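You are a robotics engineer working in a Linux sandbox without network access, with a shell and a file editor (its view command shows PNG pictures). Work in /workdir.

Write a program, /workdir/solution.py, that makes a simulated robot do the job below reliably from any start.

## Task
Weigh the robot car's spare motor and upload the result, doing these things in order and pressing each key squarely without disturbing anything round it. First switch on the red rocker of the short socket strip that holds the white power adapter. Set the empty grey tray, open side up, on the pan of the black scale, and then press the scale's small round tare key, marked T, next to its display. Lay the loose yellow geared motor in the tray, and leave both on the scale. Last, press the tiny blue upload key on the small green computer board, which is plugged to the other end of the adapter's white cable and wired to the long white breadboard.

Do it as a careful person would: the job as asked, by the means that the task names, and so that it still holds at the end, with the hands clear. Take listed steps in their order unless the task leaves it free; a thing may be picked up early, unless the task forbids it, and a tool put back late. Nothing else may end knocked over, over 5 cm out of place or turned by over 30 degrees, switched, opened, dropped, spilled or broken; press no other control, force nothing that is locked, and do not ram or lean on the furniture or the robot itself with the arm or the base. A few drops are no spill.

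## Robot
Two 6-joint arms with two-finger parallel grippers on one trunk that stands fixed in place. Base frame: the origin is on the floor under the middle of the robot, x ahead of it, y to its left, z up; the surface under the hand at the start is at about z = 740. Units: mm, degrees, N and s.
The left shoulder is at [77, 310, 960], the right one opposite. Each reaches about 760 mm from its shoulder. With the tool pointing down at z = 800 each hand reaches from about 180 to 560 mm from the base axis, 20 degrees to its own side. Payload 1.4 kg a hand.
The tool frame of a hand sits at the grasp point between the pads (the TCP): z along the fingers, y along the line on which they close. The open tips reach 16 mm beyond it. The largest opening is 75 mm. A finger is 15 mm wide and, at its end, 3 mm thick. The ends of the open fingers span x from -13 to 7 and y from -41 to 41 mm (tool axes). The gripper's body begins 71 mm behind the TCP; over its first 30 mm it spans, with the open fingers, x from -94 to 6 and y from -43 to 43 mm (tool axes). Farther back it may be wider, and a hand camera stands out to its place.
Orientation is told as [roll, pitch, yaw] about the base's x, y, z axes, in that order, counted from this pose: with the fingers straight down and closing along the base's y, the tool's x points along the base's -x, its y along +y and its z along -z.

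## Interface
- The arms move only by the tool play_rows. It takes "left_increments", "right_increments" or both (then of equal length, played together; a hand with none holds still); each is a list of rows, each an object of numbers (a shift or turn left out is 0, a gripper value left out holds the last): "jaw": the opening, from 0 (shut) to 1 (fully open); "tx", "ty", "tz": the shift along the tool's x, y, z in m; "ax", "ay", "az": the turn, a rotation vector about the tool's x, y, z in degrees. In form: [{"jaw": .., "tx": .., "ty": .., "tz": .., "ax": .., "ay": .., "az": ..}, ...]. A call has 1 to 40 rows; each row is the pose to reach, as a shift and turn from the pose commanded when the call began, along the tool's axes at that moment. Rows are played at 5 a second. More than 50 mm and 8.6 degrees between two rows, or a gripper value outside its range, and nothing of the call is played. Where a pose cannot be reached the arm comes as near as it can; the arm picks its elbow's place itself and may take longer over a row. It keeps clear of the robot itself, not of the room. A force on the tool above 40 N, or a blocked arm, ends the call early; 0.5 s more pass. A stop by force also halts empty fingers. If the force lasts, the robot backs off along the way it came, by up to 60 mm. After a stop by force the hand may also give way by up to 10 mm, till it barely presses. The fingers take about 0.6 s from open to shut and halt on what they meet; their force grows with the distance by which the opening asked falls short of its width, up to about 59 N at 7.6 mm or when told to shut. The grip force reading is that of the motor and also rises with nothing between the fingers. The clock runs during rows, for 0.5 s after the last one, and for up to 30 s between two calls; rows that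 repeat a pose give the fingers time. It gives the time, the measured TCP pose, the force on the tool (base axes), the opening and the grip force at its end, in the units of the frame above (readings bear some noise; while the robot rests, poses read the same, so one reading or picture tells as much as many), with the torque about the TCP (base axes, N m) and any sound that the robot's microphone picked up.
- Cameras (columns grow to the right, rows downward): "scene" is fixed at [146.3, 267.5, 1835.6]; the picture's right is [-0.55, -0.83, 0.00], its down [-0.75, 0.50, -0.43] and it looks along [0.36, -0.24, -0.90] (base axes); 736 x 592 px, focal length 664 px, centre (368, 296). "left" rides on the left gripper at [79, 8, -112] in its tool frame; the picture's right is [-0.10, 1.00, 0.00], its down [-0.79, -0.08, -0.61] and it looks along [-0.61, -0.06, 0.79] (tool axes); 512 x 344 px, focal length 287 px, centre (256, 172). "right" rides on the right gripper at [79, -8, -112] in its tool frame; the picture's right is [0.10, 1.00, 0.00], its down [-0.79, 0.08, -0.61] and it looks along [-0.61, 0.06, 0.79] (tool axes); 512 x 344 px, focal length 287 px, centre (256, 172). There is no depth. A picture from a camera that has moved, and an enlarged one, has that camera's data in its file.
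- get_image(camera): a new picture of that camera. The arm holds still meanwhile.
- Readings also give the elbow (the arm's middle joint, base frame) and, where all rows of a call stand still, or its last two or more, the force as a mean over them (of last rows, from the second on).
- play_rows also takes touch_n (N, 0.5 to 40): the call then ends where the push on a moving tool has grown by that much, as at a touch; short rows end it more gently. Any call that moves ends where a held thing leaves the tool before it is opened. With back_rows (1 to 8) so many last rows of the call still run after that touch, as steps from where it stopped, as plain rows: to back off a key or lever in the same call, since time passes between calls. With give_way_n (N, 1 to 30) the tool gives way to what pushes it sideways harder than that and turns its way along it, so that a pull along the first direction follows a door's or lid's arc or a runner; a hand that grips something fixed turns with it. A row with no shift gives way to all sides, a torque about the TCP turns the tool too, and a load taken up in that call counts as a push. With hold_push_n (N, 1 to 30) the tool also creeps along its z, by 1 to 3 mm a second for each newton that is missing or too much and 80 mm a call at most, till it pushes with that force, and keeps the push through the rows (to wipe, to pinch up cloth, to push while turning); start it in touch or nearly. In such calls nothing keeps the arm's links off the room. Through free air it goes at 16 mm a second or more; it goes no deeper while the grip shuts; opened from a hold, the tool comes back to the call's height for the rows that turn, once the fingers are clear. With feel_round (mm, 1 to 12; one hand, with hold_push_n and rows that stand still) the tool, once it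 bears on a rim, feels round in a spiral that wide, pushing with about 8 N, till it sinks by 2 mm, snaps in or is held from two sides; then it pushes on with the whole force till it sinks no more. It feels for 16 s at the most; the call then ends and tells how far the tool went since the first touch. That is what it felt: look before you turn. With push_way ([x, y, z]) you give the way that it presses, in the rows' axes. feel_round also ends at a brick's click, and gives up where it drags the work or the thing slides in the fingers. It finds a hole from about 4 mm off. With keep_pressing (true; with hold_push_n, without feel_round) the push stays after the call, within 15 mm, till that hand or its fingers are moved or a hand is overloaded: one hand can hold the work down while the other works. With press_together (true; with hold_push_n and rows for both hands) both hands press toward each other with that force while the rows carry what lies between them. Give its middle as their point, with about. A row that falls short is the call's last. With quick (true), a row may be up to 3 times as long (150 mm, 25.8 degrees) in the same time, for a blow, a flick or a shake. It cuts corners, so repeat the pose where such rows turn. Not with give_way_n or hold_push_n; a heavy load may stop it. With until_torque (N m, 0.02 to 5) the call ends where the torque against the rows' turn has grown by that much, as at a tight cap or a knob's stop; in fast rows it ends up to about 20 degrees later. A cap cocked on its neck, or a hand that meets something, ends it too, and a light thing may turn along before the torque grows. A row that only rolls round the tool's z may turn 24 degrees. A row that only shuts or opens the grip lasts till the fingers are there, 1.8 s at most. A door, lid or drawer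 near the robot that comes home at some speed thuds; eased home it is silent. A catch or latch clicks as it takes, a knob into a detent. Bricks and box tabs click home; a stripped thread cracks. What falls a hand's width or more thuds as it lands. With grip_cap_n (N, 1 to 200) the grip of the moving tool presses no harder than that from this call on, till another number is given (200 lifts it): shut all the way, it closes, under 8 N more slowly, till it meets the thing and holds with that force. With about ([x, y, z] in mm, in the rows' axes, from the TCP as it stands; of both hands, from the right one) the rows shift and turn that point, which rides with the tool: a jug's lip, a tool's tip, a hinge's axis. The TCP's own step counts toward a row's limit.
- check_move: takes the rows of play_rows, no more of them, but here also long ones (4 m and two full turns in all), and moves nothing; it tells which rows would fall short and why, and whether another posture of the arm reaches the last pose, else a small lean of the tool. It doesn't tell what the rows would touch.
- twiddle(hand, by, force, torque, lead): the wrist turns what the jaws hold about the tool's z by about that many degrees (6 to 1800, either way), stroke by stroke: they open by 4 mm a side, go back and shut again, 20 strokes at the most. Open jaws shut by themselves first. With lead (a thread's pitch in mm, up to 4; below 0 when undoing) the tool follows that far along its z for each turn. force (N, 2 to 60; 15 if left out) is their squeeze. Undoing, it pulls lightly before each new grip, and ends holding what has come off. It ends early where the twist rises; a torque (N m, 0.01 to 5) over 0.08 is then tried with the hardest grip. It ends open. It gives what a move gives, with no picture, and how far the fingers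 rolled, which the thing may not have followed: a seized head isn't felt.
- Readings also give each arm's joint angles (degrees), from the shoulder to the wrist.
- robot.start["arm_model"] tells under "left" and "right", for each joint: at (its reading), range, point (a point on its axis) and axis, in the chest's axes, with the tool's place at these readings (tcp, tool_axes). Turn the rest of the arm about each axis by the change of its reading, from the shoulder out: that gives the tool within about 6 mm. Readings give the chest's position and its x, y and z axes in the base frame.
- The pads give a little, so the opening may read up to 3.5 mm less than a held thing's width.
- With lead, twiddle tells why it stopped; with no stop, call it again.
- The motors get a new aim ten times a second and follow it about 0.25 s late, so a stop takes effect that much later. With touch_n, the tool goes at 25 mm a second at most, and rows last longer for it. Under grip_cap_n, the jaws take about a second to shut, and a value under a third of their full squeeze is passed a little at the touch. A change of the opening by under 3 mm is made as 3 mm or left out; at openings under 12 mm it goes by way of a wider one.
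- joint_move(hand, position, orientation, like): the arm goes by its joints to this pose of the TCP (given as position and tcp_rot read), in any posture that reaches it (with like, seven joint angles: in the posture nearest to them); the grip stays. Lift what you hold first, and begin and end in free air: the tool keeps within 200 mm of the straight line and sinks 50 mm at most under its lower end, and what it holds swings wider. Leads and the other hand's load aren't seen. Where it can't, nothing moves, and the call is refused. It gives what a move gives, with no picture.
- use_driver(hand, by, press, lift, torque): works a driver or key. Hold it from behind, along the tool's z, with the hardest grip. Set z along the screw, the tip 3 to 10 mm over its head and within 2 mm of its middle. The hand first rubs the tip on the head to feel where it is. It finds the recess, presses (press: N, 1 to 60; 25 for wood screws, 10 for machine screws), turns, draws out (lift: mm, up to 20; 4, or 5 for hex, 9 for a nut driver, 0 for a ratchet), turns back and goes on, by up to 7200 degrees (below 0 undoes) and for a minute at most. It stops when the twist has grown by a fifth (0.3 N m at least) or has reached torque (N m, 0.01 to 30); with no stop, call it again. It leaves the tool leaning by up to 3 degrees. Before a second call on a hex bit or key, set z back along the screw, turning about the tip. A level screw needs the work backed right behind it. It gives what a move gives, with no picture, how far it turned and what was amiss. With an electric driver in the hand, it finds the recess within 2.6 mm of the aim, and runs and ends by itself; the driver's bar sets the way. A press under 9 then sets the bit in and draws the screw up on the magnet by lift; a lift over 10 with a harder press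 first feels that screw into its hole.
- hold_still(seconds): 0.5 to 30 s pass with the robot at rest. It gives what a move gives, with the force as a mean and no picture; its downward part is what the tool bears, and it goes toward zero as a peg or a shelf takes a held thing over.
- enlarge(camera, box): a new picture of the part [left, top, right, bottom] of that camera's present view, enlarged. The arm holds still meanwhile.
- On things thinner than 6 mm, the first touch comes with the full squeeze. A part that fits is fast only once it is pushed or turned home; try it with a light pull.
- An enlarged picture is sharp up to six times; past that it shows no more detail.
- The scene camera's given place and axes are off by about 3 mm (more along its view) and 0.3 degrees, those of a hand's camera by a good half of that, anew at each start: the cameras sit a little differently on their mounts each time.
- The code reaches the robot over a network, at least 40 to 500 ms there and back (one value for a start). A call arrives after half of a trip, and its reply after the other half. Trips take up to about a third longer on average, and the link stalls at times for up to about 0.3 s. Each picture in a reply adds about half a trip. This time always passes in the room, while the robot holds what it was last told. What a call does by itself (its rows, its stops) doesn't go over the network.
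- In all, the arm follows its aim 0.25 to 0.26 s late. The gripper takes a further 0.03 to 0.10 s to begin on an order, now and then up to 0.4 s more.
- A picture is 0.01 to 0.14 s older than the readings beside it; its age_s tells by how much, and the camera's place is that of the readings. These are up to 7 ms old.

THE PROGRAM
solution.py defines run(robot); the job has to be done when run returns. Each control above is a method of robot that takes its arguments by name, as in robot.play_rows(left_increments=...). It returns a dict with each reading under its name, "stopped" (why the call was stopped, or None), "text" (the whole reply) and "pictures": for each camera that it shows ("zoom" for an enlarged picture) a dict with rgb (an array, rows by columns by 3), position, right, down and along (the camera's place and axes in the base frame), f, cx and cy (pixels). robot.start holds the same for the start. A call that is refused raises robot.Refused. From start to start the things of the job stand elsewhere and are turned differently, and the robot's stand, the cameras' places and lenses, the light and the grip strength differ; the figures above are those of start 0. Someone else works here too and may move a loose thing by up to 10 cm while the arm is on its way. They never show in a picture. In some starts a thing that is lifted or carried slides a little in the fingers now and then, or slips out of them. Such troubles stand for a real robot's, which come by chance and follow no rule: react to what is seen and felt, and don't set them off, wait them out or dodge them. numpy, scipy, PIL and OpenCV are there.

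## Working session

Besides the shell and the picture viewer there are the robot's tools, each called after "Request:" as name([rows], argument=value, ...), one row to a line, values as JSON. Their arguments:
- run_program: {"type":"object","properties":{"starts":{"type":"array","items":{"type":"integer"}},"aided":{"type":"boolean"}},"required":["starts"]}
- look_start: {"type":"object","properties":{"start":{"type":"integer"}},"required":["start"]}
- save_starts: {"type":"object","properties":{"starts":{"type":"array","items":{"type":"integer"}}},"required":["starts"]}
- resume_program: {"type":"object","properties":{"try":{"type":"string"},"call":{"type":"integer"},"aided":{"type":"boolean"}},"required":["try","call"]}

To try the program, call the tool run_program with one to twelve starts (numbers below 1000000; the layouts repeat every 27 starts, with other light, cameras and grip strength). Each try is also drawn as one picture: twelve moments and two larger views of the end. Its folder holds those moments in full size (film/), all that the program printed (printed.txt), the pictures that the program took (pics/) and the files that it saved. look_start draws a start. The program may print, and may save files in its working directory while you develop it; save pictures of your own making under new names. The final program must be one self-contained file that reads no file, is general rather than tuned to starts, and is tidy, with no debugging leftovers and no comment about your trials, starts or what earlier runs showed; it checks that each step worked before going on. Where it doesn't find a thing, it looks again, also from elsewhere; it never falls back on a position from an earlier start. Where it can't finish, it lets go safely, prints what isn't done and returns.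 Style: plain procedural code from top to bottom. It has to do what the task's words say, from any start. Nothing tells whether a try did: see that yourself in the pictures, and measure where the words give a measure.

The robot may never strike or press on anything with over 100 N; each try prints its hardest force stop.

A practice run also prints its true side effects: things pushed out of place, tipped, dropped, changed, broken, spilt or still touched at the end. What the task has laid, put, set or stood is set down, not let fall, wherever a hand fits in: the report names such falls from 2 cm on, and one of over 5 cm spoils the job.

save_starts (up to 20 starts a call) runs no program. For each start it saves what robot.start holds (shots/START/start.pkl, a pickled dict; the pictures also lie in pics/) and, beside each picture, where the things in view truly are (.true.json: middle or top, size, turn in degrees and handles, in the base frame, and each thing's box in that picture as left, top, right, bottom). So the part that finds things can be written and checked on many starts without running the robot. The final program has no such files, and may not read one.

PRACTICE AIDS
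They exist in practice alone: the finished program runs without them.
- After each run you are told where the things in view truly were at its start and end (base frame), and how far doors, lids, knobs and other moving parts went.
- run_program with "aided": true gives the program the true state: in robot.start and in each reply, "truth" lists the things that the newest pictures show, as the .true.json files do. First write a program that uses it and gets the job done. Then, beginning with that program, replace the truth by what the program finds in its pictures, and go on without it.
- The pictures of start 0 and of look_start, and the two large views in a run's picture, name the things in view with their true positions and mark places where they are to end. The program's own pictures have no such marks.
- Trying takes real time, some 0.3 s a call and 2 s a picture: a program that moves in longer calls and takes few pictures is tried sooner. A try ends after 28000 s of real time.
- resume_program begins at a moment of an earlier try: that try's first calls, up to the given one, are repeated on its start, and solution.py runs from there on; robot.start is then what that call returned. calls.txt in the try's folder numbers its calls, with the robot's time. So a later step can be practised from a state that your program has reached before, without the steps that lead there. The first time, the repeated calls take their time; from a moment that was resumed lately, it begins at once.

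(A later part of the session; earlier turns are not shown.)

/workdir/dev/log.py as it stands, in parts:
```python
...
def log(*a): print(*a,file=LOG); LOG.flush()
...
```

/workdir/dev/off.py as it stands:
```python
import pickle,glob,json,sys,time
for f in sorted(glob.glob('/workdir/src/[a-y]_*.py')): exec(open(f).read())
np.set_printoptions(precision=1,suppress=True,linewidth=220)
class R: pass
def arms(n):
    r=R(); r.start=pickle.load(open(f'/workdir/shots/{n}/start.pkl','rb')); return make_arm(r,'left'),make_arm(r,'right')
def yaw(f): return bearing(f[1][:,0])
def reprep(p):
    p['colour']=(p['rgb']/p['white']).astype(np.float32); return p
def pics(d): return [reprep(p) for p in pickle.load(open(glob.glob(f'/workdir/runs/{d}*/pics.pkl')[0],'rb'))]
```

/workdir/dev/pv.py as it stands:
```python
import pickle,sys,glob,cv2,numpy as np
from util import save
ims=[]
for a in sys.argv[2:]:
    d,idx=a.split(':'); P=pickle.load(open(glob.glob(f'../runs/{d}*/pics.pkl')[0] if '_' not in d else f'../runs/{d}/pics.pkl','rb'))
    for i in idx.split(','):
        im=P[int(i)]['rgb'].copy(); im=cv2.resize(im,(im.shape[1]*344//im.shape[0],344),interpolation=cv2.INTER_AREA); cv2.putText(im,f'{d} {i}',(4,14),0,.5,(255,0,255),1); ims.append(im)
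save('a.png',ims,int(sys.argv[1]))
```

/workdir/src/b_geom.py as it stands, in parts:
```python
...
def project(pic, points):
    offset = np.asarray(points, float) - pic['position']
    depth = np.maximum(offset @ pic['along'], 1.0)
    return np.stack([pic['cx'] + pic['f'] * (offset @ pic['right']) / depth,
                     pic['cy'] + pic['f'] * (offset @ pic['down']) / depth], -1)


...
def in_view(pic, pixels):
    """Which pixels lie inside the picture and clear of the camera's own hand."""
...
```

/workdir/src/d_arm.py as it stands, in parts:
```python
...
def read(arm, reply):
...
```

```bash
cd /workdir; cat > dev/lg.sh <<'EOF'
#!/bin/bash
sed 's/glide\///; s/   */ /g; s/array//g; s/\[ /[/g; s/\/run\/run//; s/\/run//; s/lower\/lower/lower/' /workdir/runs/$1*/log.txt | cut -c1-${2:-170}
EOF
chmod +x dev/lg.sh; dev/lg.sh 013 | awk '/plan/{f=1} f'
```

```text
 plan [313.5 50. 740. ] 140 ('hold', ([-0. , -53.5, 6. ]), 'y', ([0., 1., 0.]), 'z', ([0.2, -0. , -1. ]), 'goal', ([540.6, -41.6, 758. ]), '0', 'spin -140') 0.7s
68.2 r travel [346.7 92.8 918.7] [53.6 51.1 40.6 85.9 79.9 -83.8] lead [-0.24 0.71 -0.7 0.65 -0. -0.35] 
70.4 r pick/move_tray 7 [386.2 25.6 852.6] lead [-0.24 0.7 0.11 0.07 0.22 -0.42] F [3.1 2.9 1.3] o 30.1 
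 pic 14
 sight 12.0 error [2.9 22.5 0.9 3.8 -0.6 0.7] tip rel [83.6 -19.6 113.2]
73.8 r pick/move_tray 1 [386.7 22.6 849.7] lead [0.42 -0.95 0.04 -0.11 0.29 -0.25] F [4.5 5.2 -0.7] o 30.1 
 pic 15
 sight 2.7 error [0.8 24. 0.3 3.3 -1.1 0.3] tip rel [70.9 -25.8 109. ]
79.0 r pick/move_tray 9 [348. 91.2 791.4] lead [0.29 0.37 0.16 -0.69 -0.43 0.2 ] F [-0.1 -1.3 0.1] o 30.1 
80.6 r pick/move_tray 4 [349.5 92.7 775.2] lead [-0.14 0.6 0.65 -0.52 -0.62 0.01] F [0.4 0.6 1.1] o 30.1 
 lower to [347.9 91. 746. ] tilt 12 q [53.4 56.3 64. 61.7 79.3 -86. ]
81.8 r creep/lower 2 [1. 0.4 23.7] lead [-0.11 1.01 -0.02 0.11 -0.69 0.04] F [0. -0.3 2.3] o 30.1 
83.0 r creep/lower 2 [-2. -2.1 13.4] lead [-0.07 0.59 0.1 -0.27 -0.45 -0.04] F [-1.2 -1.2 1.5] o 30.1 
84.1 r creep/lower 2 [-0.6 -0.2 9.9] lead [-0.1 0.91 0.03 -0.02 0.01 -0.01] F [2.5 2.8 -0.3] o 30.1 
85.3 r creep/lower 2 [-1.5 -2.7 2.8] lead [-0.06 0.47 0.23 -0.39 0.11 0.04] F [-5.7 -6.5 1.4] o 30.1 
86.5 r creep/lower 2 [-1.6 -0.9 0.9] lead [-0.13 0.74 0.14 -0.37 -0.09 0. ] F [1.5 2.4 1.7] o 30.1 
 LOWERED False [-1.6 -0.9 0.9]
 pic 16
88.2 r set_jaw/pick/move_tray 2 [-1.9 -1.6 1.2] lead [-0.1 0.63 0.41 -0.83 -0.06 -0.01] F [-2.2 -3.5 2.5] o 2.1 
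90.4 r carry/move_tray 7 [-1.3 -1.7 30.6] lead [-0.07 -1.36 -0.22 0.17 0.26 -0.23] F [0. 0.2 -3.1] o 2.1 
91.6 r carry/move_tray 2 [0.2 0.2 36.7] lead [0.1 -0.95 -0.24 0.27 0.26 -0.15] F [6.9 9.4 -1.3] o 2.1 
94.8 r carry/move_tray 12 [61.7 -41.5 34.3] lead [-0.3 0.5 -0.5 0.11 0.23 0.2 ] F [1. 3. -1.1] o 2.1 
98.0 r carry/move_tray 12 [151.9 -134.9 35.7] lead [-0.26 0.5 -0.36 -0. 0.23 0.25] F [2.4 0.9 -0.9] o 2.1 
101.2 r carry/move_tray 12 [187.2 -183.2 32.8] lead [-0.36 0.12 -0.17 -0.1 0.07 0.28] F [1.9 1.3 0.6] o 2.1 
103.0 r carry/move_tray 5 [192.6 -188.6 34.5] lead [-0.13 0.71 -0.93 0.56 0.11 0.37] F [-1.9 0.3 0.4] o 2.1 
 lower to [540.6 -95.1 764. ] tilt 12 q [21.2 70.4 35.6 66.8 96.3 23.1]
104.2 r creep/lower 2 [-2.1 -2.1 8.8] lead [-0.13 0.31 0.62 -0.8 -0.39 0.24] F [-2.9 -0.6 0.3] o 2.1 
105.5 r creep/lower 2 [-2.5 -1.5 3.5] lead [-0.21 0. 1.26 -1.51 -0.69 0.15] F [-7.7 -3.7 1.7] o 2.1 
106.6 r creep/lower 2 [1.6 0.7 -0.1] lead [-0.08 0.95 0.04 0.03 -0.26 0.16] F [-8.2 -3.6 2.6] o 2.1 
107.8 r creep/lower 2 [2.2 1.4 -0.4] lead [-0.11 1.4 -0.15 0.42 -0.07 0.15] F [4.3 0.4 2.4] o 2.1 
109.0 r creep/lower 2 [1.5 2.1 -0.9] lead [-0.27 1.51 0.48 0.52 0.11 0.19] F [1.2 1.3 4.6] o 2.1 
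110.1 r creep/lower 2 [2.2 0.7 -0.7] lead [-0.1 1.55 0.91 0.32 0.48 0.16] F [2. 1. 3.9] o 2.1 
111.3 r creep/lower 2 [2. 0.8 -0.8] lead [-0.12 1.72 0.99 0.42 0.21 0.14] F [-0.6 -0.7 4.2] o 2.1 
 LOWERED True [2. 0.8 -0.8]
 pic 17
112.9 r set_down/move_tray 2 [2.4 1.2 -0.4] lead [-0.05 0.88 0.28 -0.05 -0.07 0.2 ] F [1.2 0.5 2.7] o 2.1 
114.2 r set_jaw/set_down/move_tray/r 2 [2.4 1.1 -0.8] lead [-0.04 0.88 0.19 0.04 -0.07 0.21] F [3.8 1.3 2. ] o 8.4 
115.6 r set_jaw/set_down/move_tray/r 2 [2.3 1.3 -0.8] lead [-0.03 0.99 -0.04 0.2 0.03 0.23] F [3.9 1.7 3.4] o 22.4 
118.2 r set_down/move_tray 9 [0.9 0.8 34.8] lead [-0.07 0.18 -0.59 0.38 -0.1 0.15] F [3.8 1.5 -0.6] o 22.4 
119.6 r withdraw/park 3 [-6.7 -2.3 36.5] lead [-0.06 -2.23 1.62 -1.72 -0.1 0.11] F [6.5 1.3 -1.1] o 22.4 
122.1 r withdraw/park 8 [-7.1 -1.9 142.2] lead [0.01 -1.44 -0.69 0.07 0.08 -0.17] F [-2.4 -1.7 -3.8] o 22.4 
123.8 r travel [268.9 -451.4 996.4] [-32.8 7.5 90.8 86. 92. -30.2] lead [-0.21 -0.37 -0.64 0.47 -0.93 -0.27] 
 scenepic 18
 scenepic 19
126.3 r travel [582.5 -143.9 933.5] [20.9 52.3 38.2 74.9 92.7 -83.6] lead [-0.44 0.42 0.94 -1.01 0.38 -0.17] 
128.6 r aim_at 7 [589.7 -149.4 828.5] lead [-0.19 0.69 -0.13 -0.32 -0.15 -0.22] F [-4.2 -1.5 0.9] o 0.0 
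 pic 20
 sight 5.2 error [2.7 18.7 4. 1.8 -2.8 2.9] tip rel [45.7 -3.1 74.4]
132.3 r aim_at 4 [592.9 -147.1 805.7] lead [-0.14 1.62 -2.06 0.5 -0.22 -0.23] F [-6.8 -2.6 -0.2] o 0.0 
134.3 r aim_at 5 [593.2 -145.6 783.5] lead [0.03 1.4 -0.86 0.4 -0.09 0.03] F [-2.4 -1. 0.9] o 0.0 
 pic 21
 sight 1.9 error [2.8 16.8 4.3 1.9 -2.9 2.6] tip rel [52.5 -1.9 25.8]
 lower to [596.6 -145.3 761.2] tilt 11 q [19.8 68.1 41.9 62. 91.9 -84. ]
137.4 r creep/lower 2 [-5.3 -2.1 8.3] lead [-0.06 0.55 0.29 -0.56 -0.42 0.03] F [-3.5 -1.5 1.7] o 0.0 
138.6 r creep/lower 2 [-1. -0.5 3.9] lead [0.03 0.42 0.27 -0.19 -0.16 -0. ] F [8.8 3.8 0.9] o 0.0 
139.8 r creep/lower 2 [-0.3 0.2 3. ] lead [-0.03 0.68 0.42 -0.38 -0.24 -0.05] F [0.5 -0.8 0.7] o 0.0 
141.0 r creep/lower 2 [-0.2 -0.2 1.6] lead [-0.02 0.88 0.1 -0.21 0.11 -0.02] F [1.7 1.1 1.5] o 0.0 heard: click
 LOWERED True [-0.2 -0.2 1.6]
 pic 22
142.6 r push/press 2 [-0.3 -0.4 0.1] lead [0.03 1.5 0.15 0.4 -0.27 0.08] F [-5.8 -2.4 2.9] o 0.0 
143.7 r push/press 2 [-0.6 1.2 0.9] lead [-0.2 1. -0.34 0.19 0. 0.01] F [8.5 3.4 0.6] o 0.0 
145.9 r press 7 [-1.1 -0.9 29.2] lead [0. -1.5 0.7 -0.49 0.07 -0.01] F [2.4 0.7 -2.2] o 0.0 
 pic 23
147.9 r withdraw/park 4 [-0.5 -1.2 57.5] lead [0.03 -0.4 -1.52 0.94 0.02 0.04] F [9.6 3.7 -0.9] o 0.0 
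149.9 r withdraw/park 6 [-4.8 -2.3 142.4] lead [0.09 -0.99 -0.02 0.31 0.26 -0.14] F [11.7 3.5 2.3] o 0.0 
151.6 r travel [268.8 -450.1 995.7] [-33.1 8.2 91. 85.2 91.1 -30.8] lead [-0.11 -0.66 -0.51 0.12 -0.34 0.22] 
 scenepic 24
 plan [311.5 -212.9 740. ] -27 ('hold', ([4., 0., 5.]), 'y', ([0., 1., 0.]), 'z', ([0., 0., -1.]), 'goal', ([528.6, -41.6, 760. ]), '-75', 'spin -48') 0.4s
153.9 r travel [318. -214. 918.8] [9.5 9.2 106.6 66.2 91.1 38.3] lead [0.13 0.61 0.35 0.2 0.36 0.54] 
156.4 r pick/move_motor 9 [306.1 -199. 793.4] lead [0.07 0.47 0.38 -0.16 0.28 0.2 ] F [1. -1.8 1.2] o 39.9 
 pic 25
 sight 3.0 error [1. 14.3 3.1 1.7 -3.5 -1.1] tip rel [-6.5 11.2 52.2]
159.7 r pick/move_motor 2 [314.5 -214.5 789.3] lead [-0.1 0.28 -0.17 0.03 -0.15 -0.46] F [-3.6 -0.9 1. ] o 39.9 
161.3 r pick/move_motor 4 [313.9 -214.8 772.2] lead [-0.11 0.43 0.29 -0.29 -0.09 -0.52] F [0. 0.4 2.4] o 39.9 
 lower to [315. -214.7 745. ] tilt 0 q [10.3 26.1 122. 35.9 91.2 35.9]
162.5 r creep/lower 2 [-0.8 -0.1 21. ] lead [-0.11 0.63 0.27 -0.3 0.01 -0.51] F [0.4 0. 3.3] o 39.9 
163.7 r creep/lower 2 [-1.5 -0.9 14.8] lead [-0.04 0.66 0.22 -0.4 0.07 -0.35] F [0. 0.9 2.1] o 39.9 
164.8 r creep/lower 2 [-2.4 -0.2 9.3] lead [-0.19 0.5 0.37 -0.73 -0.27 -0.4 ] F [-2. -0.3 1.4] o 39.9 
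166.0 r creep/lower 2 [0. -0.4 5.5] lead [-0.03 0.67 0.24 -0.42 0.15 -0.35] F [0.3 1.2 1.5] o 39.9 
167.2 r creep/lower 2 [-1.1 -0.1 3.1] lead [-0.17 0.64 0.23 -0.41 -0.29 -0.38] F [-0.6 0.2 2.1] o 39.9 
168.4 r creep/lower 2 [-1.1 -0.5 0.8] lead [-0.08 0.7 0.17 -0.32 -0.06 -0.3 ] F [0.4 -0.5 2. ] o 39.9 
 LOWERED False [-1.1 -0.5 0.8]
 pic 26
170.1 r set_jaw/pick/move_motor 2 [-0.9 -0.5 0.7] lead [-0.04 0.66 0.2 -0.32 -0.06 -0.36] F [0.2 0.8 1.9] o 17.5 
172.3 r carry/move_motor 7 [0.2 0.1 31.6] lead [0.16 -0.61 -0.45 0.49 -0.03 0.29] F [4.1 1.6 -3.7] o 17.5 
173.3 r carry/move_motor 1 [-0.8 0.1 31.9] lead [0.14 -0.57 -0.59 0.51 0.21 0.35] F [0. -0.4 -2. ] o 17.5 
```

View /workdir/runs/013_start9/film.png

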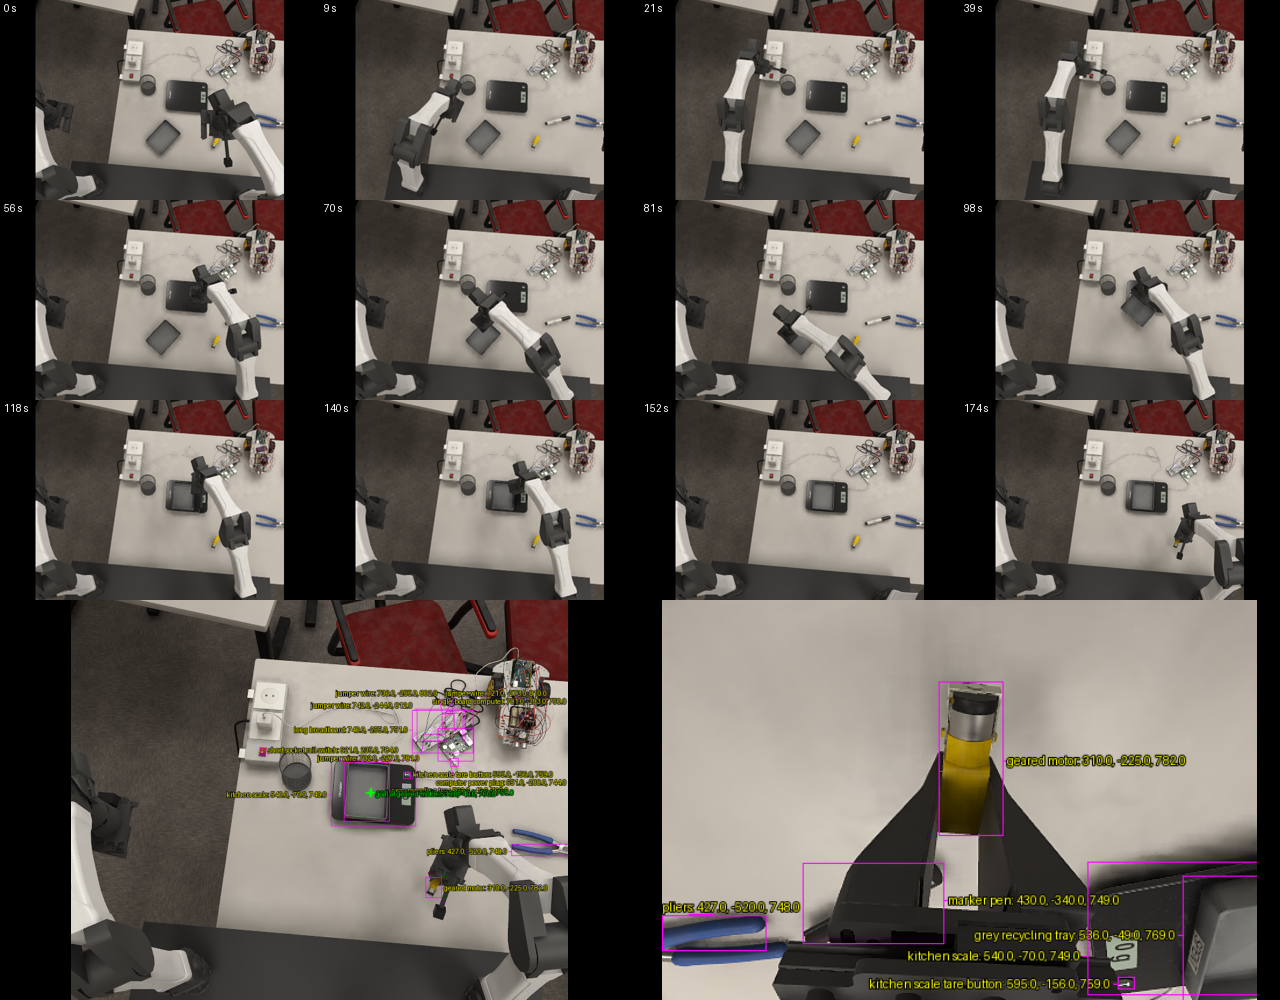

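```bash
cd /workdir/dev; python3 pv.py 3 013:15,16,17,19,22,23,25,26,24
```

```text
(no output)
```

View /workdir/dev/a.png

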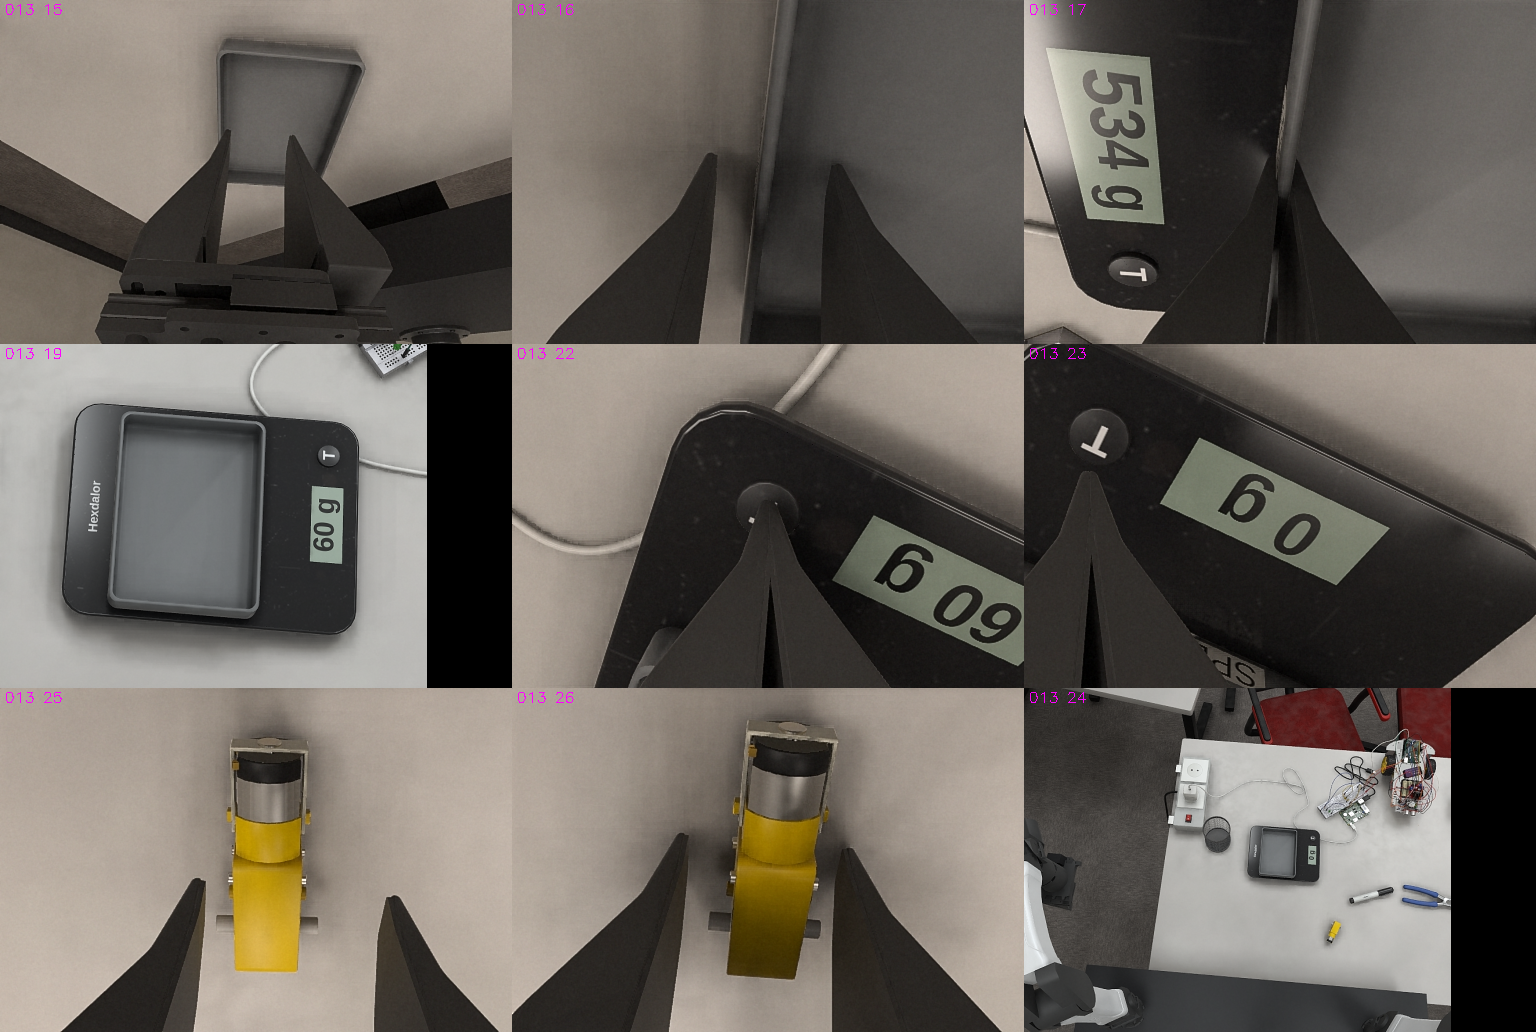

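```bash
cd /workdir/dev; cat > t15.py <<'EOF'
exec(open('/workdir/dev/off.py').read())
P=pics('013')
for i,p in enumerate(P):
    if p['cam']!='scene': continue
    out=[]
    for pt in ([650,0,740],[445,-60,740],[600,-220,740],[560,235,780],[500,-150,758]):
        px=project(p,pt)
        if in_view(p,px): out.append(cv2.blur(p['rgb'].astype(np.float32),(5,5))[int(px[1]),int(px[0])].round())
        else: out.append(None)
    print(i,p['centre'],*out,p['rgb'].reshape(-1,3).mean(0))
print(P[0]['white'])
EOF
python3 t15.py
```

```text
0 None [187. 186. 183.] [123. 122. 119.] [191. 191. 187.] [137. 136. 132.] [41. 42. 42.] [114.9 110.6 108.3]
1 None [186. 186. 182.] [123. 121. 119.] [190. 190. 187.] [138. 137. 133.] [41. 41. 42.] [114.8 110.6 108.3]
2 [620.4 245.9 786. ] None None None [149. 149. 145.] None [129.5 128.4 125.5]
3 [ 545. -148.  748.] None None [184. 184. 180.] None [41. 41. 42.] [107.8 108.2 106.8]
4 [ 693. -262.  748.] None None [181. 181. 177.] None None [166.8 167.2 164.1]
13 None [186. 186. 183.] [123. 122. 119.] [193. 193. 189.] [137. 136. 132.] [41. 41. 42.] [115.5 111.3 109. ]
18 None [186. 186. 183.] [109. 107. 104.] [193. 193. 189.] [137. 136. 132.] [41. 42. 43.] [117.4 113.1 110.8]
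19 [540.6 -60.6 758. ] [184. 184. 181.] [112. 110. 106.] [185. 184. 181.] None [41. 42. 43.] [134.  134.6 133.1]
24 None [187. 187. 183.] [109. 108. 105.] [193. 193. 190.] [137. 136. 132.] [42. 42. 44.] [117.5 113.2 110.8]
[1. 1. 1.]
```

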